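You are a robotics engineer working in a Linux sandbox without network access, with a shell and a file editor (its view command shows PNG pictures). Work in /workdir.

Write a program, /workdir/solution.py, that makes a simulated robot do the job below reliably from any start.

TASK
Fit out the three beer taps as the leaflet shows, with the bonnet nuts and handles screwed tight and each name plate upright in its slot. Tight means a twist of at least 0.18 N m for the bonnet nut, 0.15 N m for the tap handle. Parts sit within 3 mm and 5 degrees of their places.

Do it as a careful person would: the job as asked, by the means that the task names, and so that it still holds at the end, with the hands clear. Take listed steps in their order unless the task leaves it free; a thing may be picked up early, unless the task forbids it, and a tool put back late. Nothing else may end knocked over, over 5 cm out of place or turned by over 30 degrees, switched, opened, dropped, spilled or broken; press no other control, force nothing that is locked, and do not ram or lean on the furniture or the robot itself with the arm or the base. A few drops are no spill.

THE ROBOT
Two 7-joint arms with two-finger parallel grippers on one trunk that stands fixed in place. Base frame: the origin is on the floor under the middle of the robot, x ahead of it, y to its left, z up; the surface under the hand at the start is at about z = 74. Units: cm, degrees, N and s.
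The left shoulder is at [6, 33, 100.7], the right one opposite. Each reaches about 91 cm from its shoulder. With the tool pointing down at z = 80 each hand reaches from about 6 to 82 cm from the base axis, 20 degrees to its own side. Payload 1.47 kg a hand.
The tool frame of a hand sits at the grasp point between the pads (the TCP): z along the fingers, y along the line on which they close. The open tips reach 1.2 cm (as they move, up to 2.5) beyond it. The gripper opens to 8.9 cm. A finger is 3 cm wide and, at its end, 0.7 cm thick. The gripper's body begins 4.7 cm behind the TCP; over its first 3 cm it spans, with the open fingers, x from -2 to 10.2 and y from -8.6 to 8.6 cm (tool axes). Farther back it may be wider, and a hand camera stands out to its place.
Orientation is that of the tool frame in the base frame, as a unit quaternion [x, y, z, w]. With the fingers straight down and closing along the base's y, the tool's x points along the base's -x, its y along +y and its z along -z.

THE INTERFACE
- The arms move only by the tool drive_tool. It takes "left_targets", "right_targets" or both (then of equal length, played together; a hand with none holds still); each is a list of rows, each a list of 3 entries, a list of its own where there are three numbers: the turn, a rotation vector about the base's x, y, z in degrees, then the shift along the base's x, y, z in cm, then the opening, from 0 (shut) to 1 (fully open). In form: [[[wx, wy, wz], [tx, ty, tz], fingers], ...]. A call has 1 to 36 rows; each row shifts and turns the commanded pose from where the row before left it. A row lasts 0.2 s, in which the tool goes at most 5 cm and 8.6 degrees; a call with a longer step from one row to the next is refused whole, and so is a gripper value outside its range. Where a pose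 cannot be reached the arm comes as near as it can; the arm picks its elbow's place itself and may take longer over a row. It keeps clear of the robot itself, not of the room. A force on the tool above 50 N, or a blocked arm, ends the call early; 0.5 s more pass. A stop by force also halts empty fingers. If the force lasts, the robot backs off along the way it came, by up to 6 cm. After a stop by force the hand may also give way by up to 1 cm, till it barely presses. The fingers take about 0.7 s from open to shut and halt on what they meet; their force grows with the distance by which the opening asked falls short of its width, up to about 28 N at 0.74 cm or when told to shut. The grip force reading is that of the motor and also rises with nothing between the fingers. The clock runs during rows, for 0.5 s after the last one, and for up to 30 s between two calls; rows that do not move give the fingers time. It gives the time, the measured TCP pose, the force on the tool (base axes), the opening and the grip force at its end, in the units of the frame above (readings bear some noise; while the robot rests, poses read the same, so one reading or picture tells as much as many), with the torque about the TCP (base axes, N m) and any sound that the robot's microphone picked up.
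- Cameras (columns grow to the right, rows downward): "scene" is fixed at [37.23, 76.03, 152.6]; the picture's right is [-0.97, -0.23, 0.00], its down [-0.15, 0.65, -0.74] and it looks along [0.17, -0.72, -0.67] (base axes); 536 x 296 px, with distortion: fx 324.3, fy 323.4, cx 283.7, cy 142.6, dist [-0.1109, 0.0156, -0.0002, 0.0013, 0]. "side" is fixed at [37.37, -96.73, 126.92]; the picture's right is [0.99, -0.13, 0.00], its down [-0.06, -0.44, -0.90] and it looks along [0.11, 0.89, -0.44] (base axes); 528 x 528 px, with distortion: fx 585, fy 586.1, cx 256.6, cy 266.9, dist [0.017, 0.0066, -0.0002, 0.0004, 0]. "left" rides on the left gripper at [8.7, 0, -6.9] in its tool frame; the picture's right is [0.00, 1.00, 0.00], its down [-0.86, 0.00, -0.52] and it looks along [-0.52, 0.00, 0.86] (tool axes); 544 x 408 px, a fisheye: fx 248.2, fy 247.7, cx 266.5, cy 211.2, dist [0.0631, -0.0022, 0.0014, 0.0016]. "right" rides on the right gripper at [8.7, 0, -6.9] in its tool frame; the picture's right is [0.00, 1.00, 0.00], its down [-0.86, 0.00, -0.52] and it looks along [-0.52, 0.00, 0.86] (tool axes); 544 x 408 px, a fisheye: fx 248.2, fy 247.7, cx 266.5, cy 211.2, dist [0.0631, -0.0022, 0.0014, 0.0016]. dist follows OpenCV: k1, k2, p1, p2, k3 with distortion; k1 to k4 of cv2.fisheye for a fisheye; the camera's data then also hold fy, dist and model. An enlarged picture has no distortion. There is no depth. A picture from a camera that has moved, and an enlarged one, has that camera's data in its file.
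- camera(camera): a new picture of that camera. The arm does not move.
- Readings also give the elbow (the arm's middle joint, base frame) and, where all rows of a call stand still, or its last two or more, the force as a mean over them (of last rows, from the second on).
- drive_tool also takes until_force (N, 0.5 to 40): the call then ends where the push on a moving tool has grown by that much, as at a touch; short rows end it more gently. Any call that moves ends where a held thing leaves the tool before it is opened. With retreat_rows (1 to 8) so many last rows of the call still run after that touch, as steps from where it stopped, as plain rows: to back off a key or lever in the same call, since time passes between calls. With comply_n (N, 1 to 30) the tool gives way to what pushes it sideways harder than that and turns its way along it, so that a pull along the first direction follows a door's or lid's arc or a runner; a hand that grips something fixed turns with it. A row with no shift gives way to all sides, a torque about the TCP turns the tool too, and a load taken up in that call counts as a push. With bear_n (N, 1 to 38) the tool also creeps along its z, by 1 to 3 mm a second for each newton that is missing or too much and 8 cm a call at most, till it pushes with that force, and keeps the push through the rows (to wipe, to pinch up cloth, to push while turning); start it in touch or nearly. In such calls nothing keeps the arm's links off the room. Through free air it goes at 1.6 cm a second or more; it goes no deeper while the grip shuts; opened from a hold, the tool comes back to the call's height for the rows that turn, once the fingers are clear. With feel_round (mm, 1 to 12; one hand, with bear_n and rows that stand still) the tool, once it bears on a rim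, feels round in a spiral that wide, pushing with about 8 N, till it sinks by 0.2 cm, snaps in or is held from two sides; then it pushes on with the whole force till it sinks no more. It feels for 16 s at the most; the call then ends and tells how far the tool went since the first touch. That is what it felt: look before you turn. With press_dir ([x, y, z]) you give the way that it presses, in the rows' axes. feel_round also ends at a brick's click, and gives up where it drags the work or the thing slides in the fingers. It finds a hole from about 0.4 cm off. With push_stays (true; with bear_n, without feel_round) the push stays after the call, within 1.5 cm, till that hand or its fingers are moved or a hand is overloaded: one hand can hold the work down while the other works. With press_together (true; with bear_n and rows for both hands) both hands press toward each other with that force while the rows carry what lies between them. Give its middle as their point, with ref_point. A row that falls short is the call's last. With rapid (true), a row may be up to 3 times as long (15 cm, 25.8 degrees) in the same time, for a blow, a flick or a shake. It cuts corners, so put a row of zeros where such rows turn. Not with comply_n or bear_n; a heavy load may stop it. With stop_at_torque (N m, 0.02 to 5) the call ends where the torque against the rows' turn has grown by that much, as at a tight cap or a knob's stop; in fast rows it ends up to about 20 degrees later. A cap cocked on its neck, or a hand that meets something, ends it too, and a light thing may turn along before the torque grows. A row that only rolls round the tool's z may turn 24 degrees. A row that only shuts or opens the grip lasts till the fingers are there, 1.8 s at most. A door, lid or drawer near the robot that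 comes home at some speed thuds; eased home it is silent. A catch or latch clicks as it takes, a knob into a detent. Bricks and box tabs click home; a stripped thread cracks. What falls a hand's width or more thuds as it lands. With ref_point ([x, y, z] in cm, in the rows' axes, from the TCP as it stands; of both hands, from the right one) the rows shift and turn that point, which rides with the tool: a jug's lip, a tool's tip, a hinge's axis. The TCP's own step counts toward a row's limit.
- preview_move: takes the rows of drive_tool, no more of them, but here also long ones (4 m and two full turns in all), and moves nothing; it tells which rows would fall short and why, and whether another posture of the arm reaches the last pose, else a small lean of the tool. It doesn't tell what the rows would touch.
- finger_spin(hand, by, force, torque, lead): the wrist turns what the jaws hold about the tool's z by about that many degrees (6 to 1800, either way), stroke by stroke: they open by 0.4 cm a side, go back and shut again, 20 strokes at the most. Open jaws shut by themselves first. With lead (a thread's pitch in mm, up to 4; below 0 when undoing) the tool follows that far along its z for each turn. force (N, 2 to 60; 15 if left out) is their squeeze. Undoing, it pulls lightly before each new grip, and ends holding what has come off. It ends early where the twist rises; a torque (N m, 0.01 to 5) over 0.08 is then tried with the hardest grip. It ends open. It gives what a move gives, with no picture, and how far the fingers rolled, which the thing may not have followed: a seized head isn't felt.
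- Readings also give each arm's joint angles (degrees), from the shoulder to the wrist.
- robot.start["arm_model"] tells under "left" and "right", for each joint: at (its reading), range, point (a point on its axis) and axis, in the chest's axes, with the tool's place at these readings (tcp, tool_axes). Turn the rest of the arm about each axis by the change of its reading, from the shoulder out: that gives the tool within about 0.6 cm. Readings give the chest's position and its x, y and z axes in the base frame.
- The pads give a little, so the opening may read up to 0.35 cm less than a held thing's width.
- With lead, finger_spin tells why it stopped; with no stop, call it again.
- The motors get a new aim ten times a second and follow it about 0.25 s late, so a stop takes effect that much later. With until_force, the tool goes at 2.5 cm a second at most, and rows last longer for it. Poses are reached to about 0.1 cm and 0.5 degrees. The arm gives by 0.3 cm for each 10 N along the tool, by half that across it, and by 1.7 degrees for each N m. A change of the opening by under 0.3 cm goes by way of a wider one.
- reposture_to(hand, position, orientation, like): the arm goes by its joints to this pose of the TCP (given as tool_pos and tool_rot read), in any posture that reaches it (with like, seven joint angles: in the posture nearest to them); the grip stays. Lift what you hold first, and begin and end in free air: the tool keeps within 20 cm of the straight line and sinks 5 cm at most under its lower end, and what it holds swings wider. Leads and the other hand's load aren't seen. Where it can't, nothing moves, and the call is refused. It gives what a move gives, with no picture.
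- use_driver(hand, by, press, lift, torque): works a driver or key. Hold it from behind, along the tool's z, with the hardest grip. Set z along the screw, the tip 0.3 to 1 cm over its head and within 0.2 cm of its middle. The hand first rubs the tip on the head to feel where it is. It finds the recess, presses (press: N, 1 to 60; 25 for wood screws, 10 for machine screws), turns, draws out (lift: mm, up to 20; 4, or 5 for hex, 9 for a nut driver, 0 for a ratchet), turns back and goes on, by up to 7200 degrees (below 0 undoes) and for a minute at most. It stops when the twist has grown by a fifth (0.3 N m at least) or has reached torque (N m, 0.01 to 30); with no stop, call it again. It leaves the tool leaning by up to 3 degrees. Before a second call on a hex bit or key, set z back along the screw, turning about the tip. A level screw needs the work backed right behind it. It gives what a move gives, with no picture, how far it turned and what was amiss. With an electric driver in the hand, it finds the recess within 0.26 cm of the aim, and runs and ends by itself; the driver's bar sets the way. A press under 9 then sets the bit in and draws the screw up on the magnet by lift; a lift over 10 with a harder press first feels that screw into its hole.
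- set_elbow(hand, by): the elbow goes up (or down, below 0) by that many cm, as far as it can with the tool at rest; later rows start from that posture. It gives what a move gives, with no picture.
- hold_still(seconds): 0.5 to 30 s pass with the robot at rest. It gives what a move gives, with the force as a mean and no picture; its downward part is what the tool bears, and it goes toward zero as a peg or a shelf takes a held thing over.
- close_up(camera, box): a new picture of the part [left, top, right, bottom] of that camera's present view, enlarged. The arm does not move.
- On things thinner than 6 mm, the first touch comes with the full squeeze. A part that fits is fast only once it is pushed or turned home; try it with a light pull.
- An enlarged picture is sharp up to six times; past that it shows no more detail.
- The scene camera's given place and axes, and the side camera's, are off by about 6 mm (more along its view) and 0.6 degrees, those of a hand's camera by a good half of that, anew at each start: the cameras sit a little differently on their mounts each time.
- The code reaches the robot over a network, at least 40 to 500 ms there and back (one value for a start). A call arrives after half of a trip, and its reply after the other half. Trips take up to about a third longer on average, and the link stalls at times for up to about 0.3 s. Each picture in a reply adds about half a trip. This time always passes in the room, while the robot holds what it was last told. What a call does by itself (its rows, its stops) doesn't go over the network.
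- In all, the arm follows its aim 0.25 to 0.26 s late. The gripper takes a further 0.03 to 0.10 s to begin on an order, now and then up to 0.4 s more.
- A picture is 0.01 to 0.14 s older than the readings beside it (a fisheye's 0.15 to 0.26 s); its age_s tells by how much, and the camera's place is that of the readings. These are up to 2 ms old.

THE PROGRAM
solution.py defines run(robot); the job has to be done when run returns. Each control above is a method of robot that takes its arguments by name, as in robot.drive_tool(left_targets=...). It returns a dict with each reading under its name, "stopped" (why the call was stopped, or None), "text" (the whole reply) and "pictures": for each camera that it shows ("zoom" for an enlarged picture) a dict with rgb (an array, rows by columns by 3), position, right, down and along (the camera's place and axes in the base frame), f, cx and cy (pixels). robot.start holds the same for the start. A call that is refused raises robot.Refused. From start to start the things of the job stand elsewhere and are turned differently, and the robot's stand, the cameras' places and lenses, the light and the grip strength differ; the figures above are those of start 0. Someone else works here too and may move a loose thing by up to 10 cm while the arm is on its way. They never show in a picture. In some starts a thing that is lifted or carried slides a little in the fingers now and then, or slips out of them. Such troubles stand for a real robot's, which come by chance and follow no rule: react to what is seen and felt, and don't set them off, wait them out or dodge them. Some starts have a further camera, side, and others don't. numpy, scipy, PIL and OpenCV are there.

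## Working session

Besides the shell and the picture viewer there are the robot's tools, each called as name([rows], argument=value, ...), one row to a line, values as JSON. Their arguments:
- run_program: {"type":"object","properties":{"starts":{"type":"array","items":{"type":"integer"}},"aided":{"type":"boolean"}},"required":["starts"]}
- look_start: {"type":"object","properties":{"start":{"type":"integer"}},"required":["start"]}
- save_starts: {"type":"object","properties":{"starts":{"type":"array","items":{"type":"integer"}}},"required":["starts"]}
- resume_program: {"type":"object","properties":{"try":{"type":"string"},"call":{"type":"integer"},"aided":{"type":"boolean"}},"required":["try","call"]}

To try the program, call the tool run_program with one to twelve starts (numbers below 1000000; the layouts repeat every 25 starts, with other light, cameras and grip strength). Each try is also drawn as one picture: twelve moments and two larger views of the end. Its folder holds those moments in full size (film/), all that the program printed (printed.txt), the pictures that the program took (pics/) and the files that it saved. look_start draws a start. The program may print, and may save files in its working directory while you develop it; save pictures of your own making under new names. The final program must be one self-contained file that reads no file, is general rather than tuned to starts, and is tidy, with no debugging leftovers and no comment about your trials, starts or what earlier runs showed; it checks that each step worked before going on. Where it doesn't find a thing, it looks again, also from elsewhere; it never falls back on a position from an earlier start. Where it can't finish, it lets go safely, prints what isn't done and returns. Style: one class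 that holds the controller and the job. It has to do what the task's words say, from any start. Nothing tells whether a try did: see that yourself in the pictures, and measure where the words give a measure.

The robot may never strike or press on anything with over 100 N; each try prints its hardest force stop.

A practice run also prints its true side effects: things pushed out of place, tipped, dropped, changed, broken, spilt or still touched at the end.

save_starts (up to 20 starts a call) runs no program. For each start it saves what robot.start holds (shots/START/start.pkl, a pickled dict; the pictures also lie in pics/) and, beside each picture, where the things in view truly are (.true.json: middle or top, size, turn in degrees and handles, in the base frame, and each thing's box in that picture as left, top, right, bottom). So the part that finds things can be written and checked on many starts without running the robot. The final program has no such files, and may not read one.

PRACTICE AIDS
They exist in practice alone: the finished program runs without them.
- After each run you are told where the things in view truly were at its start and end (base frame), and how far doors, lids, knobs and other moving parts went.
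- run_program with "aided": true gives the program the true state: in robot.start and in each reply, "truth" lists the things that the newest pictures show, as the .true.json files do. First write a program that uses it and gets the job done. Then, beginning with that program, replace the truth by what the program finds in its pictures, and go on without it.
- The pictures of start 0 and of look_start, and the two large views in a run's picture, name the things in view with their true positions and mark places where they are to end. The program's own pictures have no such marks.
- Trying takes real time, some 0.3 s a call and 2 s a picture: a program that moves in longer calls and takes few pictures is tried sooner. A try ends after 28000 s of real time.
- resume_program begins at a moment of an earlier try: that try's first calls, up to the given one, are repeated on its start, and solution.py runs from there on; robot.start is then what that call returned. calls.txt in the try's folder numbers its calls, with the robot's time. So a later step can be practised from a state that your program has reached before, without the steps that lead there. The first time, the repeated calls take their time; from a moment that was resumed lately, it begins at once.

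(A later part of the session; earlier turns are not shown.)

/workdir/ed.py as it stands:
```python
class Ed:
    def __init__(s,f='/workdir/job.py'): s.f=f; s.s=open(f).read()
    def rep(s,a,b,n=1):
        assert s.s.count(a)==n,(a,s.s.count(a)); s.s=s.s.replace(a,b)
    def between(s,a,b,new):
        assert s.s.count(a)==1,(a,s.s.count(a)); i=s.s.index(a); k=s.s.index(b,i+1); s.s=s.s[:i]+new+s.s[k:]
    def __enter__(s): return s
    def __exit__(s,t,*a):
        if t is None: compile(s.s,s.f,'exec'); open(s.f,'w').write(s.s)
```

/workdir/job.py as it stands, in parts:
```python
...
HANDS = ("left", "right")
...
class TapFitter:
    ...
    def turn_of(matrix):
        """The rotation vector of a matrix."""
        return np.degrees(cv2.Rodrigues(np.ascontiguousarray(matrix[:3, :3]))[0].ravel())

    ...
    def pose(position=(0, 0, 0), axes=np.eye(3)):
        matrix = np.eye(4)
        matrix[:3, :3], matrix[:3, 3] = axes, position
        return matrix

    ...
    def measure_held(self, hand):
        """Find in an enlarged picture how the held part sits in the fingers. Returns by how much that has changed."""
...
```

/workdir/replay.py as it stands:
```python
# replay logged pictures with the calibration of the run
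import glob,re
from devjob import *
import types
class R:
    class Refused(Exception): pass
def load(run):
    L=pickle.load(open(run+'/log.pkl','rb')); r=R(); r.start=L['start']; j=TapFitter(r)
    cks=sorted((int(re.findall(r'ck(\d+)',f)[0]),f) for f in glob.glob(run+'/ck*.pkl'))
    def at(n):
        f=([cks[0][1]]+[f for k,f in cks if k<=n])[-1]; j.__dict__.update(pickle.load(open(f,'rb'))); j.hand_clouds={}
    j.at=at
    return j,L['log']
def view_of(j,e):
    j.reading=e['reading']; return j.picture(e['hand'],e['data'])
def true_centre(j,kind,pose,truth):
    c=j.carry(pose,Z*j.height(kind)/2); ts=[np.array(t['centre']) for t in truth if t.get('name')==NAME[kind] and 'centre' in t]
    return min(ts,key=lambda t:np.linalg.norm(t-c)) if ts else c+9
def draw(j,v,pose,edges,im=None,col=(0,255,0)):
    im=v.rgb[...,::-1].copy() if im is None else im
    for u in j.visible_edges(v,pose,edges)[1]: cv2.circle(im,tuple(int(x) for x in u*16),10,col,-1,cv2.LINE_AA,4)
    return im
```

run_program(starts=[175,160,156])

```text
start 175: the program ran to its end; ended at 697 s after 294 calls; force stops 0; side effects: none; picture: runs/040_start175/film.png
truly, at the start (base frame, cm): slotted oak rail middle [43.5, 1.8, 74.8], turned -89.0 degrees; ball washer middle [53.8, -11.1, 74.4], turned -88.0 degrees; lever collar middle [52.8, 6.4, 74.5], turned -14.0 degrees; name plate middle [67.0, -36.0, 77.6], turned -90.0 degrees; ball washer middle [50.5, 1.0, 74.4], turned -127.0 degrees; lever collar middle [65.6, 23.2, 74.5], turned -19.0 degrees; name plate middle [57.0, -26.0, 77.6], turned -90.0 degrees; ball washer middle [55.6, 20.5, 74.4], turned 120.0 degrees; lever collar middle [35.4, 13.1, 74.5], turned -86.0 degrees; name plate middle [62.0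, -31.0, 77.6], turned -90.0 degrees; bonnet nut middle [36.6, 3.0, 75.0], turned 18.0 degrees; tap handle middle [65.7, 37.0, 79.6], turned 131.0 degrees; bonnet nut middle [48.6, -20.6, 75.0], turned 21.0 degrees; tap handle middle [67.8, 31.0, 79.6], turned -98.0 degrees; bonnet nut middle [62.5, -48.8, 75.0], turned 9.0 degrees; tap handle middle [49.9, 29.8, 78.7], turned 33.0 degrees
truly, at the end (base frame, cm): slotted oak rail middle [64.6, 1.1, 84.8], turned -90.0 degrees; ball washer middle [56.8, -9.0, 83.2], turned -86.0 degrees; lever collar middle [52.8, 6.4, 74.5], turned -14.0 degrees; name plate middle [67.0, -36.0, 77.6], turned -90.0 degrees; ball washer middle [56.8, 1.1, 83.2], turned 104.0 degrees; lever collar middle [65.6, 23.2, 74.5], turned -19.0 degrees; name plate middle [57.0, -26.0, 77.6], turned -90.0 degrees; ball washer middle [56.7, 11.0, 83.2], turned 129.0 degrees; lever collar middle [35.4, 13.1, 74.5], turned -86.0 degrees; name plate middle [62.0, -31.0, 77.6], turned -90.0 degrees; bonnet nut middle [36.6, 3.0, 75.0], turned 18.0 degrees; tap handle middle [65.7, 37.0, 79.6], turned 131.0 degrees; bonnet nut middle [48.6, -20.6, 75.0], turned 21.0 degrees; tap handle middle [67.8, 31.0, 79.6], turned -98.0 degrees; bonnet nut middle [62.5, -48.8, 75.0], turned 9.0 degrees; tap handle middle [49.9, 29.8, 78.7], turned 33.0 degrees

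start 160: the program ran to its end; ended at 524 s after 225 calls; force stops 0; side effects: none; picture: runs/040_start160/film.png
truly, at the start (base frame, cm): slotted oak rail middle [68.0, 1.9, 74.8], turned 89.0 degrees; ball washer middle [61.6, -4.0, 74.4], turned -26.0 degrees; lever collar middle [45.5, 24.2, 74.5], turned 31.0 degrees; name plate middle [77.0, -41.0, 77.6], turned -90.0 degrees; ball washer middle [56.5, 18.2, 74.4], turned 132.0 degrees; lever collar middle [55.3, 12.0, 74.5], turned -13.0 degrees; name plate middle [67.0, -31.0, 77.6], turned -90.0 degrees; ball washer middle [62.6, 23.5, 74.4], turned -153.0 degrees; lever collar middle [73.8, 47.4, 74.5], turned -127.0 degrees; name plate middle [72.0, -36.0, 77.6], turned -90.0 degrees; bonnet nut middle [57.2, -5.9, 75.0], turned -6.0 degrees; tap handle middle [67.9, 25.8, 76.1], turned 52.0 degrees; bonnet nut middle [53.6, -38.1, 75.0], turned 9.0 degrees; tap handle middle [77.4, 14.7, 78.7], turned -161.0 degrees; bonnet nut middle [64.0, -24.6, 75.0], turned 64.0 degrees; tap handle middle [79.4, 45.5, 75.2], turned 73.0 degrees
truly, at the end (base frame, cm): slotted oak rail middle [74.7, -3.9, 84.8], turned 90.0 degrees; ball washer middle [66.8, -14.0, 83.2], turned -30.0 degrees; lever collar middle [45.5, 24.2, 74.5], turned 31.0 degrees; name plate middle [77.0, -41.0, 77.6], turned -90.0 degrees; ball washer middle [66.9, -3.9, 83.2], turned 161.0 degrees; lever collar middle [58.6, -16.4, 74.9], turned 17.0 degrees; name plate middle [67.0, -31.0, 77.6], turned -90.0 degrees; ball washer middle [66.7, 6.1, 83.2], turned -153.0 degrees; lever collar middle [73.8, 47.4, 74.5], turned -127.0 degrees; name plate middle [72.0, -36.0, 77.6], turned -90.0 degrees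; bonnet nut middle [57.2, -5.9, 75.0], turned -6.0 degrees; tap handle middle [68.7, 27.3, 76.1], turned -113.0 degrees; bonnet nut middle [53.6, -38.1, 75.0], turned 9.0 degrees; tap handle middle [77.4, 14.7, 78.7], turned -161.0 degrees; bonnet nut middle [64.0, -24.6, 75.0], turned 64.0 degrees; tap handle middle [79.4, 45.5, 75.2], turned 73.0 degrees

start 156: the program ran to its end; ended at 282 s after 120 calls; force stops 0; side effects: none; picture: runs/040_start156/film.png
truly, at the start (base frame, cm): slotted oak rail middle [35.8, 5.4, 74.8], turned 83.0 degrees; ball washer middle [46.8, 38.6, 74.4], turned -99.0 degrees; lever collar middle [44.4, 44.6, 74.5], turned -45.0 degrees; name plate middle [62.0, -36.0, 77.6], turned -90.0 degrees; ball washer middle [56.0, 23.4, 74.4], turned 76.0 degrees; lever collar middle [39.2, 33.8, 74.5], turned 36.0 degrees; name plate middle [52.0, -26.0, 77.6], turned -90.0 degrees; ball washer middle [42.6, 28.7, 74.4], turned 40.0 degrees; lever collar middle [47.9, 51.1, 74.5], turned -46.0 degrees; name plate middle [57.0, -31.0, 77.6], turned -90.0 degrees; bonnet nut middle [71.4, -19.8, 75.0], turned 110.0 degrees; tap handle middle [31.3, 29.3, 78.7], turned 71.0 degrees; bonnet nut middle [47.8, -18.9, 75.0], turned 10.0 degrees; tap handle middle [35.9, 36.8, 78.7], turned 10.0 degrees; bonnet nut middle [79.4, -23.4, 75.0], turned -151.0 degrees; tap handle middle [57.8, 40.6, 79.6], turned 28.0 degrees
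truly, at the end (base frame, cm): slotted oak rail middle [59.7, 1.1, 84.8], turned 90.0 degrees; ball washer middle [51.8, 11.1, 83.2], turned -89.0 degrees; lever collar middle [44.4, 44.6, 74.5], turned -45.0 degrees; name plate middle [62.0, -36.0, 77.6], turned -90.0 degrees; ball washer middle [51.8, -8.9, 83.2], turned 88.0 degrees; lever collar middle [39.2, 33.8, 74.5], turned 36.0 degrees; name plate middle [52.0, -26.0, 77.6], turned -90.0 degrees; ball washer middle [51.9, 1.0, 83.2], turned 42.0 degrees; lever collar middle [47.9, 51.1, 74.5], turned -46.0 degrees; name plate middle [57.0, -31.0, 77.6], turned -90.0 degrees; bonnet nut middle [71.4, -19.8, 75.0], turned 110.0 degrees; tap handle middle [31.3, 29.3, 78.7], turned 71.0 degrees; bonnet nut middle [47.8, -18.9, 75.0], turned 10.0 degrees; tap handle middle [35.9, 36.8, 78.7], turned 10.0 degrees; bonnet nut middle [79.4, -23.4, 75.0], turned -151.0 degrees; tap handle middle [57.8, 40.6, 79.6], turned 28.0 degrees
```

```bash
cd /workdir; for s in 175 160 156; do echo == $s; sed -n '/fit_part washer red/,$p' runs/040_start$s/log.txt | grep -E '^#' | uniq | sed 's/ true None//; s/ t[0-9.]* / /; s/  */ /g; s/washer//' | cut -c1-80; done
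```

```text
== 175
#78 ===== fit_part  red
#81 seen  1.00 moved [ 0.1 -0.06 0.01] [-0.01 -0. -0. ]
#89 seen  held 0.85 moved [ 0.05 -0.18 -0.1 ] [-0.89 0.03 0. ]
#89 ERROR PUT IN [0. 0.5 0. ]
#92 put  [-0.29 -0.07 4.04]
#94 seen  held 0.89 moved [ 0.03 -0.05 0.19] [1.29 0. 0.03]
#96 seen  held 0.93 moved [ 0.01 -0.23 0.1 ] [-14.12 0.09 0.04]
#96 SETBACK no free way for the left arm
#99 seen  held 1.00 moved [ 0.04 -0.03 -0.05] [-0.59 0.01 0. ]
#109 seen  0.99 moved [ 0.06 0.1 -0.05] [ 0.01 -0. -0.21]
#111 seen  1.00 moved [-0.04 -0.02 0.01] [-0.01 0. -0.01]
#120 seen  held 0.93 moved [-0.02 -0.11 -0.07] [-1.32 0.76 -0. ]
#123 put  [-0.12 -0.03 -0.05]
#126 seen  0.97 moved [-0.03 0.05 0.12] [-0.29 0.05 0. ]
#126 ===== fit_part  green
#129 seen  1.00 moved [ 0.12 -0.04 0.01] [-0. -0.01 -0.01]
#137 seen  held 0.94 moved [ 0.09 -0.01 -0.05] [ 0.03 -1.32 0. ]
#137 ERROR PUT IN [ 0.5 -0. 0. ]
#142 put  [-0.24 -0.03 3.55]
#144 seen  held 0.97 moved [ 0.1 -0.02 -0.07] [ 0.04 13.25 -0.05]
#146 seen  held 0.93 moved [-0.14 -0.02 0.05] [ 0.05 7.04 -0.02]
#148 seen  held 0.91 moved [-0.05 0.01 -0. ] [-0.02 0.61 -0. ]
#151 put  [-0.67 -0.17 3.19]
#153 seen  held 0.79 moved [0.52 0.03 0.34] [-0.22 8.85 -0.02]
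#155 seen  held 0.79 moved [-0.19 0.01 0. ] [ 0.15 1.78 -0.02]
#158 put  [-0.77 -0.03 -0.71]
#160 seen  held 0.79 moved [-0.45 0.03 0.01] [ 0.12 1.05 -0.01]
#160 SETBACK no free way for the right arm
#163 seen  held 0.75 moved [ 0.08 -0.03 0.01] [ 0.01 0.73 -0.01]
#174 seen  0.99 moved [-0.09 -0.31 0.85] [ 126.99 0.8 -126.98]
#174 free  [-20.48 -0.28 0.85]
#177 seen  0.98 moved [0.14 0.03 0.02] [-0. 0. 3.88]
#186 seen  held 0.93 moved [-0.03 -0.16 0.11] [0.21 0.15 0. ]
#196 seen  0.99 moved [-0.04 -0.08 0.81] [-22.29 -96.2 72.22]
#196 free  [-23.35 2.75 0.81]
#200 seen  0.95 moved [0.18 0.23 0.02] [-0. 0. 2.92]
#211 seen  held 0.92 moved [0.02 0.14 0.19] [ 0.55 -0. 0. ]
#220 seen  0.99 moved [0.48 0.3 0.83] [ 77.42 -54.81 -55.04]
#220 free  [-19.89 0.22 0.83]
#223 seen  0.88 moved [0.17 0.02 0.01] [-0. 0. 5.17]
#234 seen  held 0.93 moved [0.03 0.17 0.31] [0.88 0. 0. ]
#236 seen  held 0.94 moved [ 0. -0.01 0.09] [-0.21 -0.02 -0. ]
#247 seen  1.00 moved [0.22 0.17 0.05] [-0. -0. 90.34]
#251 seen  1.00 moved [-0.05 -0.12 0. ] [-0. 0. -0.]
#259 seen  held 1.00 moved [-0.04 -0.09 -0.11] [ 0.19 -0.16 -0. ]
#261 put  [-0.02 -0.03 0.03]
#264 seen  1.00 moved [0.03 0.04 0.02] [-0.57 0.34 -0. ]
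#264 ===== fit_part  blue
#270 seen  1.00 moved [0.09 0.17 0.01] [ 0. -0. -0.]
#277 seen  held 0.89 moved [ 0.06 0.05 -0.09] [ 1.73 -0.93 -0.01]
#277 ERROR PUT IN [-0.2 -0.34 0. ]
#281 put  [0.28 0.53 1.88]
#283 seen  held 0.84 moved [0.03 0.04 0.06] [ 4.33 -2.45 0.04]
#285 seen  held 0.98 moved [ 0.05 0.04 -0.02] [ 4.45 -2.49 -0.01]
#287 seen  held 0.98 moved [ 0.02 0.02 -0.02] [ 0.91 -0.48 -0. ]
#290 put  [ 0.17 0.14 -0.05]
#293 seen  1.00 moved [0.11 0.03 0.23] [0.2 0.34 0. ]
== 160
#154 ===== fit_part  red
#160 seen  1.00 moved [ 0.03 -0.19 0.01] [-0. 0. -0.]
#168 seen  held 0.95 moved [-0.06 -0.15 0.05] [-1.17 1.22 0. ]
#168 ERROR PUT IN [0.35 0.35 0. ]
#172 put  [ 0.46 -0.09 4.06]
#174 seen  held 0.88 moved [-0.03 -0.15 0.05] [-1.15 1.15 -0. ]
#176 seen  held 0.93 moved [-0.03 -0.16 0.05] [-1.65 1.64 0. ]
#179 put  [-0.16 -0.03 -0.13]
#182 seen  0.97 moved [0.04 0.01 0.16] [-0.2 0.08 -0. ]
#182 ===== fit_part  green
#184 seen  1.00 moved [-0.09 -0.12 0. ] [-0. 0. -0.]
#192 seen  held 0.92 moved [ 0.04 -0.15 -0.02] [ 1.45 -0.39 -0. ]
#192 ERROR PUT IN [-0.13 -0.48 0. ]
#196 put  [0.19 0.47 0.02]
#199 seen  0.98 moved [0.13 0.01 0.09] [-0.4 0.33 -0. ]
#199 ===== fit_part  blue
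#202 seen  1.00 moved [ 0.02 -0.01 0. ] [ 0. -0.01 -0. ]
#210 seen  held 0.96 moved [ 0.23 0.01 -0.1 ] [ 0.02 -1.59 0.01]
#210 ERROR PUT IN [-0.4 0. -0. ]
#214 put  [ 0.7 -0.09 -0.11]
#216 seen  held 0.94 moved [ 0.06 0. -0. ] [ 0.09 -2.03 -0.01]
#218 seen  held 0.94 moved [ 0.06 -0. 0. ] [ 0.09 -2. 0.01]
#220 put  [ 0.28 0.01 -0.13]
#223 seen  1.00 moved [0.01 0.02 0.11] [ 0.07 -0.48 0. ]
== 156
#51 ===== fit_part  red
#53 seen  1.00 moved [-0.13 0.05 0. ] [-0.01 -0. -0. ]
#60 seen  held 0.89 moved [ 0.04 -0.12 -0.09] [-1.3 -0. -0.01]
#60 ERROR PUT IN [0. 0.5 0. ]
#64 put  [-0. -0.33 3.59]
#66 seen  held 0.83 moved [ 0.03 -0.38 -0.1 ] [-6.71 0.24 -0.08]
#68 seen  held 0.81 moved [ 0.02 -0.02 0.03] [-1.4 0. -0.01]
#71 put  [ 0.08 -0.22 3.31]
#73 seen  held 0.80 moved [ 0.01 -0. 0.08] [-1.38 -0.01 -0. ]
#75 seen  held 0.84 moved [-0.01 -0.05 -0.02] [-1.78 0. -0.01]
#78 put  [ 0.21 -0.52 -0.28]
#81 seen  0.97 moved [0.04 0.01 0.07] [-0.57 0.21 -0. ]
#81 ===== fit_part  green
#83 seen  1.00 moved [-0.13 0. 0.01] [-0.01 0. -0. ]
#90 seen  held 0.93 moved [ 0.05 -0.1 -0.1 ] [-1.38 0.03 -0. ]
#90 ERROR PUT IN [ 0. -0.5 -0. ]
#94 put  [0.09 0.44 0.01]
#97 seen  0.95 moved [0.09 0.01 0.19] [-0.14 0.28 -0. ]
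#97 ===== fit_part  blue
#99 seen  1.00 moved [ 0.08 -0.2 0. ] [-0.01 -0. -0. ]
#106 seen  held 0.97 moved [ 0.06 -0.11 -0.06] [ 1.15 0. -0. ]
#106 ERROR PUT IN [ 0. 0.4 -0. ]
#109 put  [0.04 0.05 3.66]
#111 seen  held 0.84 moved [ 0.05 -0.52 0.06] [-18.93 0.11 -0.06]
#113 seen  held 0.83 moved [-0.02 0.15 0.23] [ 1.58 -0.04 0. ]
#116 put  [ 0.1 -0.26 0.06]
#119 seen  0.97 moved [ 0.01 0.06 -0.03] [-0.62 0.03 0. ]
```

```bash
cd /workdir; python3 - <<'E'
from ed import Ed
with Ed() as e:
    e.rep('''    def measure_held(self, hand):
        """Find in an enlarged picture how the held part sits in the fingers. Returns by how much that has changed."""''',
'''    def measure_held(self, hand, knocked=False):
        """Find in an enlarged picture how the held part sits in the fingers. Returns by how much that has changed."""''')
    e.rep('''        for turn in (0, 5, -5, 10, -10, 16, -16, 23, -23):
            if share < enough:''','''        for turn in (0, 5, -5, 10, -10, 16, -16, 23, -23) + (31, -31, 40, -40) * knocked:
            if knocked or share < enough:''')
    e.rep('''        before = part.in_hand
        self.measure_held(hand)
''','''        before = part.in_hand
        self.measure_held(hand, knocked=True)
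''')
E
cat > r040.py <<'E'
from replay import *
ims=[]
for s,ns in (('175',(94,144,153,283)),('160',(174,216)),('156',(66,73,111))):
    j,L=load('runs/040_start'+s)
    for e in L:
        if e['n'] in ns:
            j.at(e['n']); v=view_of(j,e); h=e['hand']; part=[p for p in j.parts if p.kind=='washer'][0]; j.load={x:None for x in HANDS}; j.load[h]=part
            for p in j.parts:
                if p.kind=='washer' and p is not part: p.pose=None
            part.in_hand=np.linalg.inv(v.tool)@e['old']; j.close_up=lambda *a:v
            def seen(view,part,pose,edges,share):
                print(s,e['n'],round(share,2),pose[:3,3]-e['old'][:3,3],j.turn_of(pose@np.linalg.inv(e['old']))); ims.append(cv2.resize(draw(j,view,pose,edges)[120:424,120:424],(300,300)))
            j.seen_at=seen; t=time.time(); j.measure_held(h,True)
print(time.time()-t)
ims.append(ims[0]*0); cv2.imwrite('m.png',np.vstack([np.hstack(ims[:5]),np.hstack(ims[5:10])]))
E
python3 r040.py
```

```text
175 94 0.98 [ 0.03 -0.21  0.12] [-15.61   0.38  -0.4 ]
175 144 0.97 [ 0.1  -0.02 -0.07] [ 0.04 13.25 -0.05]
175 153 0.78 [0.52 0.03 0.35] [-0.24  8.92 -0.02]
175 283 0.98 [0.05 0.07 0.04] [ 7.65 -4.38  0.07]
160 174 0.93 [ 0.04 -0.07  0.14] [ 1.37 -1.41 -0.  ]
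160 216 0.94 [-0.07  0.    0.09] [ 0.08 -1.38 -0.01]
156 66 0.96 [ 0.03 -0.22  0.19] [-25.82   0.93  -0.33]
156 73 1.0 [ 0.01 -0.08  0.24] [-27.93   0.09  -0.02]
156 111 1.0 [ 0.04 -0.46  0.21] [-38.9    0.26  -0.13]
0.3045618534088135
```

View /workdir/m.png

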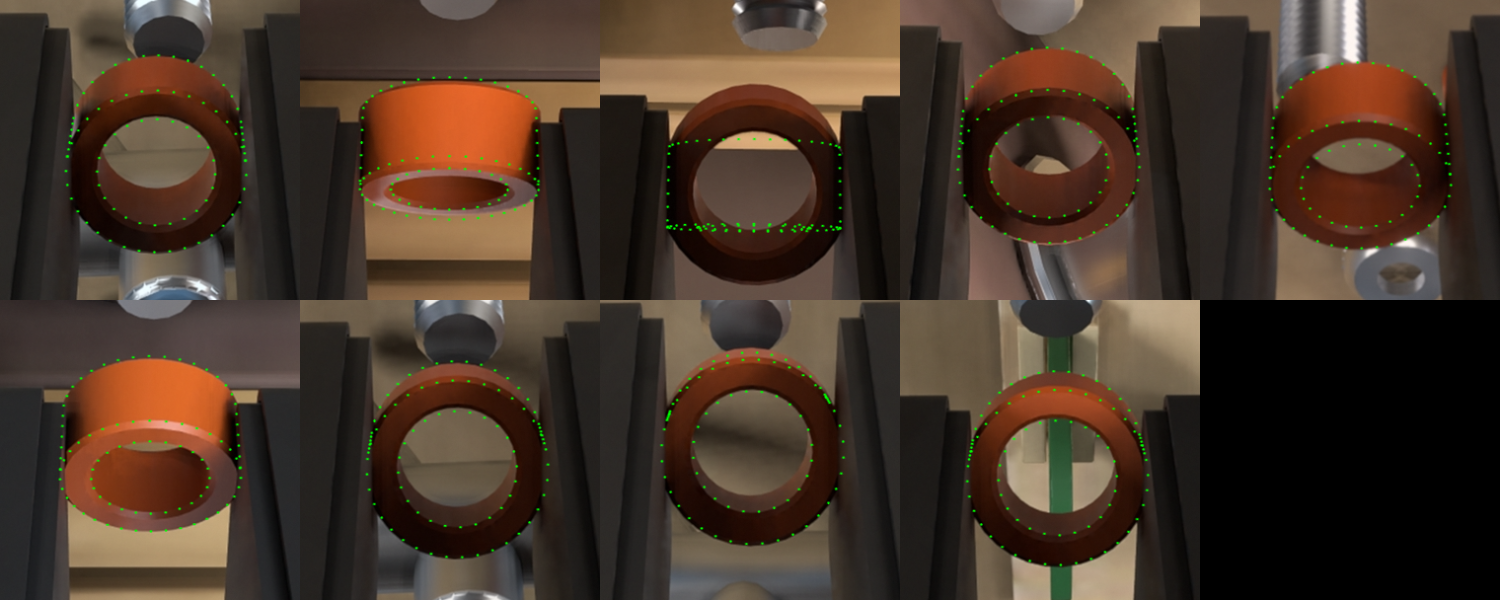

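```bash
cd /workdir && ls -t | head -30 && grep -n "knocked" job.py | head -30 && cat r040.py | head -60
```

```text
m.png
r040.py
job.py
runs
__pycache__
solution.py
r175.py
c1.txt
c2.txt
lev2.py
lev.py
ringstat.py
orange.py
final_v11.py
job_v11.py
final.py
build.py
lint.py
cal4.py
calcache.pkl
calcache.py
cal3.py
cal2.py
cal1.py
job_v10.py
col4.py
col2.py
col3.py
t46.py
1184:    def measure_held(self, hand, knocked=False):
1224:        for turn in (0, 5, -5, 10, -10, 16, -16, 23, -23) + (31, -31, 40, -40) * knocked:
1225:            if knocked or share < enough:
1688:        self.measure_held(hand, knocked=True)
from replay import *
ims=[]
for s,ns in (('175',(94,144,153,283)),('160',(174,216)),('156',(66,73,111))):
    j,L=load('runs/040_start'+s)
    for e in L:
        if e['n'] in ns:
            j.at(e['n']); v=view_of(j,e); h=e['hand']; part=[p for p in j.parts if p.kind=='washer'][0]; j.load={x:None for x in HANDS}; j.load[h]=part
            for p in j.parts:
                if p.kind=='washer' and p is not part: p.pose=None
            part.in_hand=np.linalg.inv(v.tool)@e['old']; j.close_up=lambda *a:v
            def seen(view,part,pose,edges,share):
                print(s,e['n'],round(share,2),pose[:3,3]-e['old'][:3,3],j.turn_of(pose@np.linalg.inv(e['old']))); ims.append(cv2.resize(draw(j,view,pose,edges)[120:424,120:424],(300,300)))
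            j.seen_at=seen; t=time.time(); j.measure_held(h,True)
print(time.time()-t)
ims.append(ims[0]*0); cv2.imwrite('m.png',np.vstack([np.hstack(ims[:5]),np.hstack(ims[5:10])]))
```

```bash
cd /workdir && sed -n 1184,1260p job.py && sed -n 1600,1790p job.py
```

```text
    def measure_held(self, hand, knocked=False):
        """Find in an enlarged picture how the held part sits in the fingers. Returns by how much that has changed."""
        part, tool = self.load[hand], self.tool(hand)
        view = self.develop(self.close_up(hand, self.carry(tool @ part.in_hand, KINDS[part.kind].watch), KINDS[part.kind].view))
        if part.kind != "rail":
            view.depth[:] = FAR
        self.occlude([view], self.obstacles(skip=tuple(self.fixtures)))
        edges, samples, known = self.edges_of(part.kind), self.colour_samples(part), tool @ part.in_hand
        pads = self.shifted(tool, self.carry(known, Z * KINDS[part.kind].hold) - tool[:3, 3])

        def slid(pose, shift, turn):
            return pads @ self.pose(shift, self.turn(turn)) @ np.linalg.inv(pads) @ pose

        def refined(near):
            """The best pose near one, the share of its edges borne out, and its worth, which a long slide lessens."""
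            spread = [0.3, 0.1, 0.2, 3 if part.kind == "handle" else 0.5, 3, 0.5]
            pose, share = self.fit([view], edges, lambda values: slid(near, values[:3], values[3:]), spread, (0.2, 0.12, 0.08))
            share *= self.has_colours(view, pose, samples)
            slide = np.linalg.inv(pads) @ pose @ np.linalg.inv(known) @ pads
            return pose, share, share - np.linalg.norm(slide[:3, 3]) / 30 - np.linalg.norm(self.turn_of(slide)) / 250

        def by_edges(turn):
            reach = 1.6 if part.kind in RINGS else 2.8
            shifts = self.grid([-reach] * 2, [reach] * 2, 0, 0.13).reshape(-1, 3)[:, [0, 2, 1]] @ tool[:3, :3].T
            turned = slid(known, 0 * Z, Y * turn)
            return self.search([view], edges, [self.shifted(turned, shift) for shift in shifts], 0.13)[0]

        def by_colours(turn):
            names = part.colour, "brass", "ferrule"
            masks = np.dstack([0.3 * self.likeness(view.colours, name) for name in names]).astype(np.float32)
            near = slid(known, 0 * Z, Y * turn)
            for size in (1.0, 0.6, 0.35, 0.2):
                slides = self.random.normal(size=(1500, 6)) * [1.0, 0, 1.0, 4, 9, 0] * size
                slides[len(slides) // 2] = 0
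                poses = [slid(near, slide[:3], slide[3:]) for slide in slides]
                near, _ = self.search([SimpleNamespace(**{**vars(view), "contrasts": masks})], edges, poses, 0.6 * size)
            return near

        pose, share, worth = refined(known)
        searched, enough = (by_colours, 0.9) if part.kind == "handle" else (by_edges, 0.8)
        for turn in (0, 5, -5, 10, -10, 16, -16, 23, -23) + (31, -31, 40, -40) * knocked:
            if knocked or share < enough:
                pose, share, worth = max((pose, share, worth), refined(searched(turn)), key=lambda result: result[2])
        self.seen_at(view, part, pose, edges, share)
        if share < KINDS[part.kind].sure:
            raise self.Setback("the %s is not seen in the fingers" % part.kind)
        slide = np.linalg.inv(known) @ pose
        change = max(np.linalg.norm(slide[:3, 3]), np.linalg.norm(self.turn_of(slide)) / 14)
        if change > 0.25 or part.kind not in RINGS:
            part.in_hand = np.linalg.inv(tool) @ pose
        return change

    def seen_at(self, view, part, pose, edges, share):
        pass

    def face(self, part, unlike=()):
        """Bring a camera to a place with a clear view of a resting part, unlike the views given. Returns its hand, or None."""
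        centre, shapes = self.middle(part), self.obstacles(without=[part])
        cloud = self.part_cloud(part.kind, part.pose)
        cloud = cloud[::len(cloud) // 25 + 1]
        options = []
        for reach, slope, bearing in itertools.product((17, 26), (40, 55, 70, 82), range(0, 360, 30)):
            sight = self.turn(Z * bearing) @ self.turn(Y * -slope)[:, 0]
            eye = centre + (reach + KINDS[part.kind].view - 3) * sight
            rays = cloud + np.arange(1, 22, 0.4)[:, None, None] * self.unit(eye - cloud)
            worth = 3 * np.mean(self.distances(rays.reshape(-1, 3), shapes).reshape(rays.shape[:2]).min(0) > 0.35)
            worth += (part.kind == "plate") * min(abs(sight @ part.pose[:3, 0]), 0.55) * 2 - reach / 30 - abs(slope - 65) / 100
            worth -= sum(5 * max(0, sight @ self.unit(view.eye - centre) - 0.8) for view in unlike)
            for hand in HANDS:
                stretch = np.linalg.norm(eye - self.arm[hand].points[1])
                options.append((worth - max(0, stretch - 55) / 20 - self.is_parked(hand) / 5, hand, eye))
        for _, hand, eye in sorted(options, key=lambda option: -option[0])[:80]:
            if self.view_from(hand, eye, centre):
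                self.call("hold_still", seconds=0.5)
                return hand
        return None

            self.settle(hand, goal, 0.1)
        if met or np.linalg.norm(self.tool(hand)[:3, 3] - goal[:3, 3]) > 0.35:
            self.creep(hand, self.backed(goal, HOVER), force=15)
            for other in self.parts if len(part.failed) > 1 else []:
                if other.pose is not None and np.linalg.norm(self.middle(other) - goal[:3, 3]) < 15:
                    other.doubted, other.inspected = True, False
            raise self.Setback("the fingers met something beside the %s" % part.kind)

    def take(self, hand, part, grasp):
        """From above a part: go down and shut the fingers on it."""
        self.approach(hand, part, grasp)
        if np.ptp(self.part_cloud(part.kind, part.pose)[:, 2]) < 0.7 or part.kind == "washer" and grasp[2, 2] > -0.9:
            self.grip(hand, KINDS[part.kind].width + 0.6)
            self.creep(hand, self.shifted(grasp, -0.8 * Z), force=2.5, step=0.15)
        self.load[hand], part.in_hand = part, np.linalg.inv(self.tool(hand)) @ part.pose
        part.in_hand[1, 3] -= self.middle(part, part.in_hand)[1]
        part.width = self.width_at(part, grasp)
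        self.grip(hand, 0)
        if not self.holds(hand):
            self.let_go(hand)
            if len(part.failed) > 2:
                self.rule_out(part)
            self.locate(part)
            raise self.Setback("the %s was not between the fingers" % part.kind)

    def width_at(self, part, grasp):
        """How wide a part is between the pads."""
        if part.kind != "handle":
            return self.height(part.kind) if abs(grasp[:3, 1] @ part.pose[:3, 2]) > 0.7 else KINDS[part.kind].width
        pads = self.carry(np.linalg.inv(part.pose) @ grasp, [[x, 0, z] for x in (-1.5, 1.5) for z in (0, 2.5)])[:, 2]
        return 2 * np.interp(np.linspace(pads.min(), pads.max()), *PROFILES["handle"][1:-1, ::-1].T).max()

    def let_go(self, hand):
        """Open the fingers and back away."""
        part, self.load[hand] = self.load[hand], None
        self.grip(hand, KINDS[part.kind].width + SLACK)
        self.back_away(hand)

    def back_away(self, hand):
        tool = self.tool(hand)
        ways = [[self.within_reach(hand, pose, spare=0) for pose in self.line(tool, goal, step=1.3)]
                for goal in (self.backed(tool, 5), self.shifted(tool, Z * 5))]
        self.follow(hand, max(ways, key=lambda poses: self.clearances(self.moving_cloud(hand), poses, self.obstacles()).min()))

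    def bring(self, hand, target):
        """Carry the held part over the target. Returns the tool's pose with the part seated."""
        part = self.load[hand]
        for tolerance in (0.35, 0.35, 0.8, 0.8):
            poses = (self.shifted(pose, Z * target.rise) for pose in self.placings(hand, part, part.in_hand, target))
            above = self.travel_to_any(hand, poses, down=target.rise) @ part.in_hand
            if self.measure_held(hand) < tolerance:
                break
        else:
            raise self.Setback("the %s does not stay put in the fingers" % part.kind)
        pose = self.tool(hand) @ part.in_hand
        if part.kind in PROFILES:
            above[:3, :3] = self.turn(self.swing(pose[:3, 2], above[:3, 2])) @ pose[:3, :3]
        return self.shifted(above @ np.linalg.inv(part.in_hand), -Z * target.rise)

    def put_on(self, hand, target):
        """Lower the held part onto its seat, feeling for the way in, and let go once it is home."""
        part, kind = self.load[hand], KINDS[self.load[hand].kind]
        aside = 0 * Z
        for attempt in range(1, 5):
            seated = self.bring(hand, target)
            self.settle(hand, self.shifted(seated, aside + Z * target.rise))
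            if self.creep(hand, self.shifted(seated, aside - 0.7 * Z), force=4, step=0.3) and "blocked" in self.reading["stopped"]:
                raise self.Setback("the %s arm was blocked" % hand)
            if self.holds(hand) and self.tool(hand)[2, 3] > seated[2, 3] + 0.25:
                self.follow(hand, [self.tool(hand)] * 4, bear_n=kind.push, feel_round=3, press_dir=[0, 0, -1])
            if not self.holds(hand):
                raise self.Setback("the %s slipped out" % part.kind)
            miss = self.tool(hand)[:3, 3] - seated[:3, 3]
            self.note("put", part.kind, miss)
            if np.linalg.norm(miss[:2]) < 0.6 and -0.5 < miss[2] < 0.3:
                part.pose = target.poses[0]
                self.let_go(hand)
                return
            self.creep(hand, self.shifted(self.tool(hand), Z * (target.rise - miss[2])), force=15)
            aside = self.turn(Z * 120 * attempt) @ X * 0.18
            if part.kind in ("washer", "collar"):
                aside = self.toward_lever(hand, aside)
        raise self.Setback("the %s did not go home" % part.kind)

    def toward_lever(self, hand, otherwise):
        """The shift for the next try with a ring that has met the lever's top, which tips up that side of it."""
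        part = self.load[hand]
        before = part.in_hand
        self.measure_held(hand, knocked=True)
        tipped = self.tool(hand)[:3, :3] @ (before - part.in_hand)[:3, 2]
        if np.linalg.norm(tipped) > 0.35:
            raise self.Setback("the %s has tipped in the fingers" % part.kind)
        return 0.2 * self.unit(tipped * [1, 1, 0]) if np.linalg.norm(tipped) > 0.12 else otherwise

    def put_down(self, hand, target):
        """Lower the held part until it touches the table, and let go."""
        part = self.load[hand]
        resting = self.bring(hand, target)
        self.settle(hand, self.shifted(resting, Z * target.rise))
        self.creep(hand, self.shifted(resting, -(0.6 + target.drop) * Z), force=3, step=0.3)
        if not self.holds(hand):
            raise self.Setback("the %s slipped out" % part.kind)
        part.pose = self.shifted(resting, -target.drop * Z) @ part.in_hand
        self.let_go(hand)
        if target.drop:
            self.locate(part)

    def note(self, *words):
        pass

    # ------------------------------------------------------------------ parts that are hemmed in

    def leaning(self):
        """Tool axes with the fingers down or leaning in any direction, each with a cost."""
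        leans = [0 * Z] + [self.turn(Z * bearing) @ Y * lean for lean in (12, 22, 32, 42, 52, 62) for bearing in range(0, 360, 15)]
        return [(np.linalg.norm(lean) / 200, self.turn(lean) @ self.downward(0)) for lean in leans]

    def touches(self, part):
        """Poses of the shut hand with its lowest corner or edge on top of a part, each with a cost."""
        cloud, centre = self.part_cloud(part.kind, part.pose), self.middle(part)[:2]
        top = np.array([*centre, cloud[np.linalg.norm(cloud[:, :2] - centre, axis=1) < 1.6, 2].max()])
        tips = np.array([[x, y, self.tip(0) - 0.05] for x in (-1.35, 1.35) for y in (-0.7, 0.7)])
        slippery = part.kind not in RINGS or self.stance(part) == 1
        for (cost, axes), yaw in itertools.product(self.leaning(), range(0, 360, 15)):
            axes = axes @ self.turn(Z * yaw)
            heights = tips @ axes[2]
            lowest = tips[heights < heights.min() + 0.15]
            for aside in (0, 1, -1) if np.ptp(lowest[:, 0]) else (0,):
                yield (cost + 1.5 * slippery + 0.05 * len(lowest) + 0.15 * abs(aside),
                       self.pose(top - axes @ (lowest.mean(0) + X * aside), axes))

    def hooks(self, part, direction):
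        """Poses, with costs, of the shut hand with a flat side of its fingers just behind a part that is to go one way."""
        frame = self.pose(self.grounded(self.middle(part), part), np.array([direction, np.cross(Z, direction), Z]).T)
        cloud = self.part_cloud(part.kind, np.linalg.inv(frame) @ part.pose)
        cloud = cloud[np.abs(cloud[:, 1]) < 1.7]
        rear, top = cloud[:, 0].min() - 0.25, cloud[:, 2].max()
        depth = max(0.3, top - 0.7)
        fingers = self.skin(self.box(Z * (self.tip(0) - 1.5), [1.55, 0.7, 1.5]), 0.25)
        for (cost, axes), yaw in itertools.product(self.leaning(), range(0, 360, 90)):
            axes = self.spun(self.pose(axes=axes), np.cross(Y, axes[:, 2]))[:3, :3] @ self.turn(Z * yaw)
            points = fingers @ axes.T
            points = points[points[:, 2] < points[:, 2].min() + top - depth + 0.3]
            front = points[points[:, 0] > points[:, 0].max() - 0.3]
            place = [rear - front[:, 0].max(), -front[:, 1].mean(), depth - points[:, 2].min()]
            yield cost + 1.1 - 0.2 * np.ptp(front[:, 1]), frame @ self.pose(place, axes)

    def clear_contacts(self, contacts, shapes, count):
        """The best of the contacts to which the shut hand can come, each with its cost, its pose and its gap to the shapes."""
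        cloud = self.hand_cloud(0)
        approach = [lambda pose, by=by: self.shifted(self.backed(pose, by), Z * (0.6 if by else -0.15))
                    for by in (0, 0.1, 2, 4, HOVER)]
        costs, poses = map(np.array, zip(*contacts))
        for thinning, keep in ((12, len(poses)), (3, count), (1, count)):
            gaps = self.gaps(cloud[::thinning], poses, approach, shapes)
            best = [i for i in np.argsort(costs - np.minimum(gaps, 1.0)) if gaps[i] > 0.1][:keep]
            costs, poses, gaps = costs[best], poses[best], gaps[best]
            if not best:
                break
        return list(zip(costs, poses, gaps))

    def slides(self, part):
        """For each direction in which a part can slide to a more open place: how open that is, and the shift."""
        cloud = self.part_cloud(part.kind, np.eye(4))
        shapes = self.obstacles(without=[part], skip=("boards",))
        ground, found = self.grounded(self.middle(part), part)[2], []
        for bearing in range(0, 360, 15):
            shifts = np.outer(np.arange(0, 16.1, 0.5), self.turn(Z * bearing)[:, 0])
            poses = [self.shifted(part.pose, shift) for shift in shifts]
            gaps = self.clearances(cloud, poses, shapes)
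            level = np.array([np.all(self.grounded(self.carry(pose, cloud[::5]), part)[:, 2] <= ground + 0.1) for pose in poses])
            free = np.cumprod((gaps > min(gaps[0] - 0.03, 0.3)) & level)
            room = self.room(part, poses)
            worth = free * (np.minimum(room, 0.85) - room[0] - np.arange(len(poses)) / 400)
            worth[:3] = 0
            if worth.max() > 0.1:
                found.append((worth.max(), shifts[worth.argmax()]))
        return sorted(found, key=lambda slide: -slide[0])

    def drags(self, part):
        """Plans to draw a part into the open with the fingertips behind it or on it, the best first."""
        slides = self.slides(part)[:10] if self.is_low(part) else []
        shapes, options = self.obstacles(without=[part]), []
        on_top = self.clear_contacts(self.touches(part), shapes, 120) if slides else []
        for worth, shift in slides:
            contacts = on_top + self.clear_contacts(self.hooks(part, self.unit(shift)), shapes, 50)
            way = [lambda pose, share=share: self.shifted(pose, shift * share) for share in np.linspace(0, 1, 11)[1:]]
            gaps = self.gaps(self.hand_cloud(0)[::2], [pose for _, pose, _ in contacts], way, shapes) if contacts else []
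            options += [(cost - min(gap, onward, 0.8) - 1.5 * worth, pose, shift)
                        for (cost, pose, gap), onward in zip(contacts, gaps) if onward > 0.1]
        for _, pose, shift in sorted(options, key=lambda option: option[0]):
```

```bash
cd /workdir && cp job.py job_v12a.py && sed -i 's/(31, -31, 40, -40) \* knocked/(31, -31, 40, -40, 50, -50, 60, -60) * knocked/' job.py && timeout 300 python3 r040.py
```

```text
175 94 0.98 [ 0.03 -0.21  0.12] [-15.61   0.38  -0.4 ]
175 144 0.97 [ 0.1  -0.02 -0.07] [ 0.04 13.25 -0.05]
175 153 0.78 [0.52 0.03 0.35] [-0.24  8.92 -0.02]
175 283 0.98 [0.05 0.07 0.04] [ 7.65 -4.38  0.07]
160 174 0.93 [ 0.04 -0.07  0.14] [ 1.37 -1.41 -0.  ]
160 216 0.94 [-0.07  0.    0.09] [ 0.08 -1.38 -0.01]
156 66 0.96 [ 0.03 -0.22  0.19] [-25.82   0.93  -0.33]
156 73 1.0 [ 0.01 -0.08  0.24] [-27.93   0.09  -0.02]
156 111 1.0 [ 0.04 -0.46  0.21] [-38.9    0.26  -0.13]
0.41797566413879395
```

View /workdir/m.png

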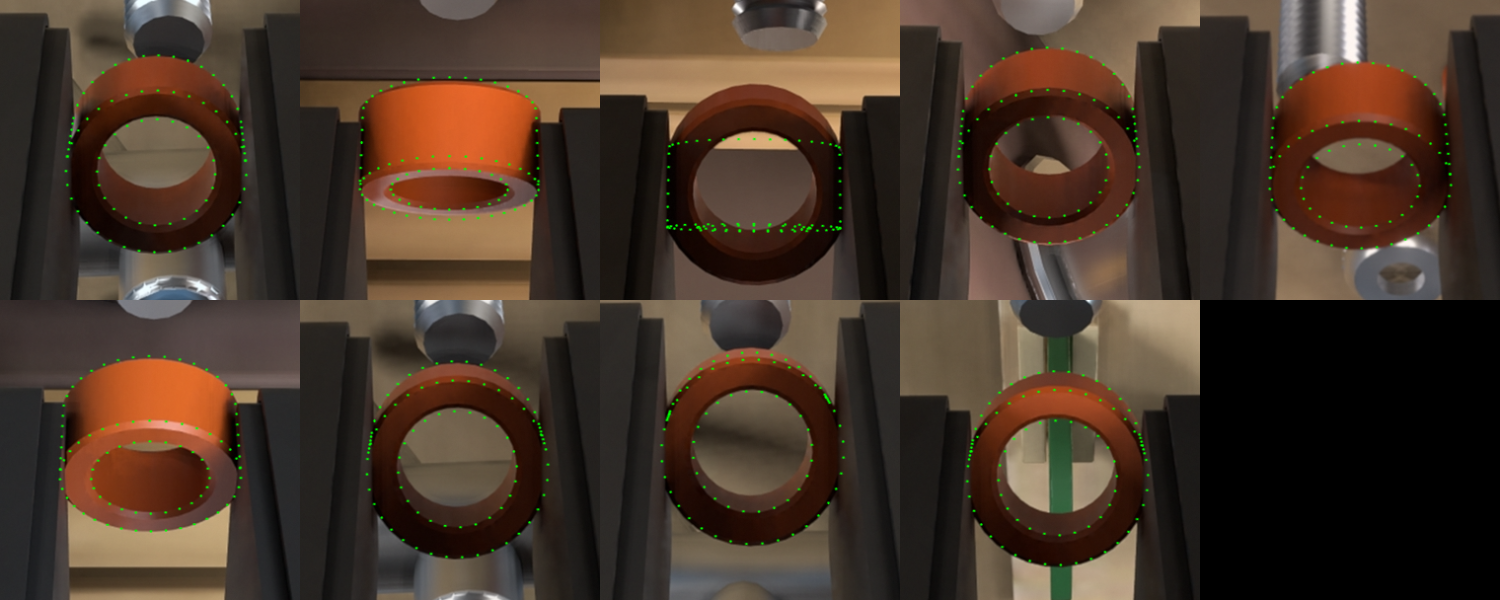

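```bash
cd /workdir && grep -n "def recover" -A48 job.py && grep -n "sure=" job.py | head
```

```text
2081:    def recover(self):
2082-        """After a setback, get the hands empty and clear."""
2083-        for hand, part in self.load.items():
2084-            for place in self.refuges(part) if self.eased(hand) else []:
2085-                if self.can_place(hand, part, part.in_hand, place):
2086-                    with contextlib.suppress(self.Setback):
2087-                        self.set_aside(hand, place)
2088-                        self.locate(part)
2089-                    if not self.eased(hand):
2090-                        break
2091-            if self.is_laden(hand):
2092-                self.creep(hand, self.shifted(self.tool(hand), Z * (TABLE - self.tool(hand)[2, 3])), force=3)
2093-                self.grip(hand, min(FULL_OPENING, self.reading[hand + "_opening"] + SLACK))
2094-            if self.load[hand] is not None:
2095-                self.load[hand] = None
2096-                self.lose(part, self.tool(hand)[:3, 3])
2097-                self.back_away(hand)
2098-
2099-    def refuges(self, part):
2100-        """Targets for a held part after a setback; if it sits askew in the fingers, it is let go just above the table."""
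2101-        yield from self.open_places(part)
2102-        for drop in (0.5, 1.2):
2103-            yield self.open_place(part, part.pose[:3, :3], range(0, 360, 30), (), drop)
2104-
2105-    def is_laden(self, hand):
2106-        """Whether the part that a hand took still keeps its fingers apart, in whatever way."""
2107-        return self.load[hand] is not None and self.reading[hand + "_opening"] > 0.25
2108-
2109-    def eased(self, hand):
2110-        """Raise a laden hand off whatever it may press on. Returns whether it holds its part as it should."""
2111-        if self.is_laden(hand):
2112-            self.creep(hand, self.shifted(self.tool(hand), Z * 4), force=12, step=1.0)
2113-        return self.holds(hand)
2114-
2115-    def attempt(self, step, *arguments, tries=7):
2116-        """Do a step, and do it again after a setback. Returns None, or what went wrong last."""
2117-        for _ in range(tries):
2118-            try:
2119-                self.recover()
2120-                step(*arguments)
2121-                return None
2122-            except Exception as setback:
2123-                trouble = str(setback)
2124-                self.note("SETBACK", trouble, setback)
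2125-        return trouble
2126-
2127-    def steps(self):
2128-        return [("rail", None)] + [("plate", tap) for tap in ("green", "blue", "red")] + [
2129-            (kind, tap) for kind in ("washer", "nut", "collar", "handle") for tap in TAPS]
```

```bash
cd /workdir && python3 - <<'E'
s=open('job.py').read()
s=s.replace("(31, -31, 40, -40, 50, -50, 60, -60) * knocked","(*range(30, 91, 10), *range(-80, -29, 10)) * knocked")
s=s.replace("""            return pose, share, share - np.linalg.norm(slide[:3, 3]) / 30 - np.linalg.norm(self.turn_of(slide)) / 250
""","""            turned = np.linalg.norm(self.turn_of(slide))
            return pose, share, share - np.linalg.norm(slide[:3, 3]) / 30 - turned / (800 if knocked else 250)
""")
open('job.py','w').write(s)
E
timeout 300 python3 r040.py
```

```text
175 94 0.98 [ 0.03 -0.21  0.12] [-15.61   0.38  -0.4 ]
175 144 0.97 [ 0.1  -0.02 -0.07] [ 0.04 13.25 -0.05]
175 153 0.98 [0.12 0.02 0.67] [  2.03 -62.58   0.13]
175 283 0.98 [0.05 0.07 0.04] [ 7.65 -4.38  0.07]
160 174 0.93 [ 0.04 -0.07  0.14] [ 1.37 -1.41 -0.  ]
160 216 0.94 [ 0.06  0.   -0.  ] [ 0.09 -2.03 -0.01]
156 66 1.0 [ 0.01 -0.45  0.18] [-40.13   1.48  -0.52]
156 73 1.0 [ 0.01 -0.08  0.24] [-27.93   0.09  -0.02]
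156 111 1.0 [ 0.04 -0.46  0.2 ] [-38.41   0.27  -0.13]
0.701256275177002
```

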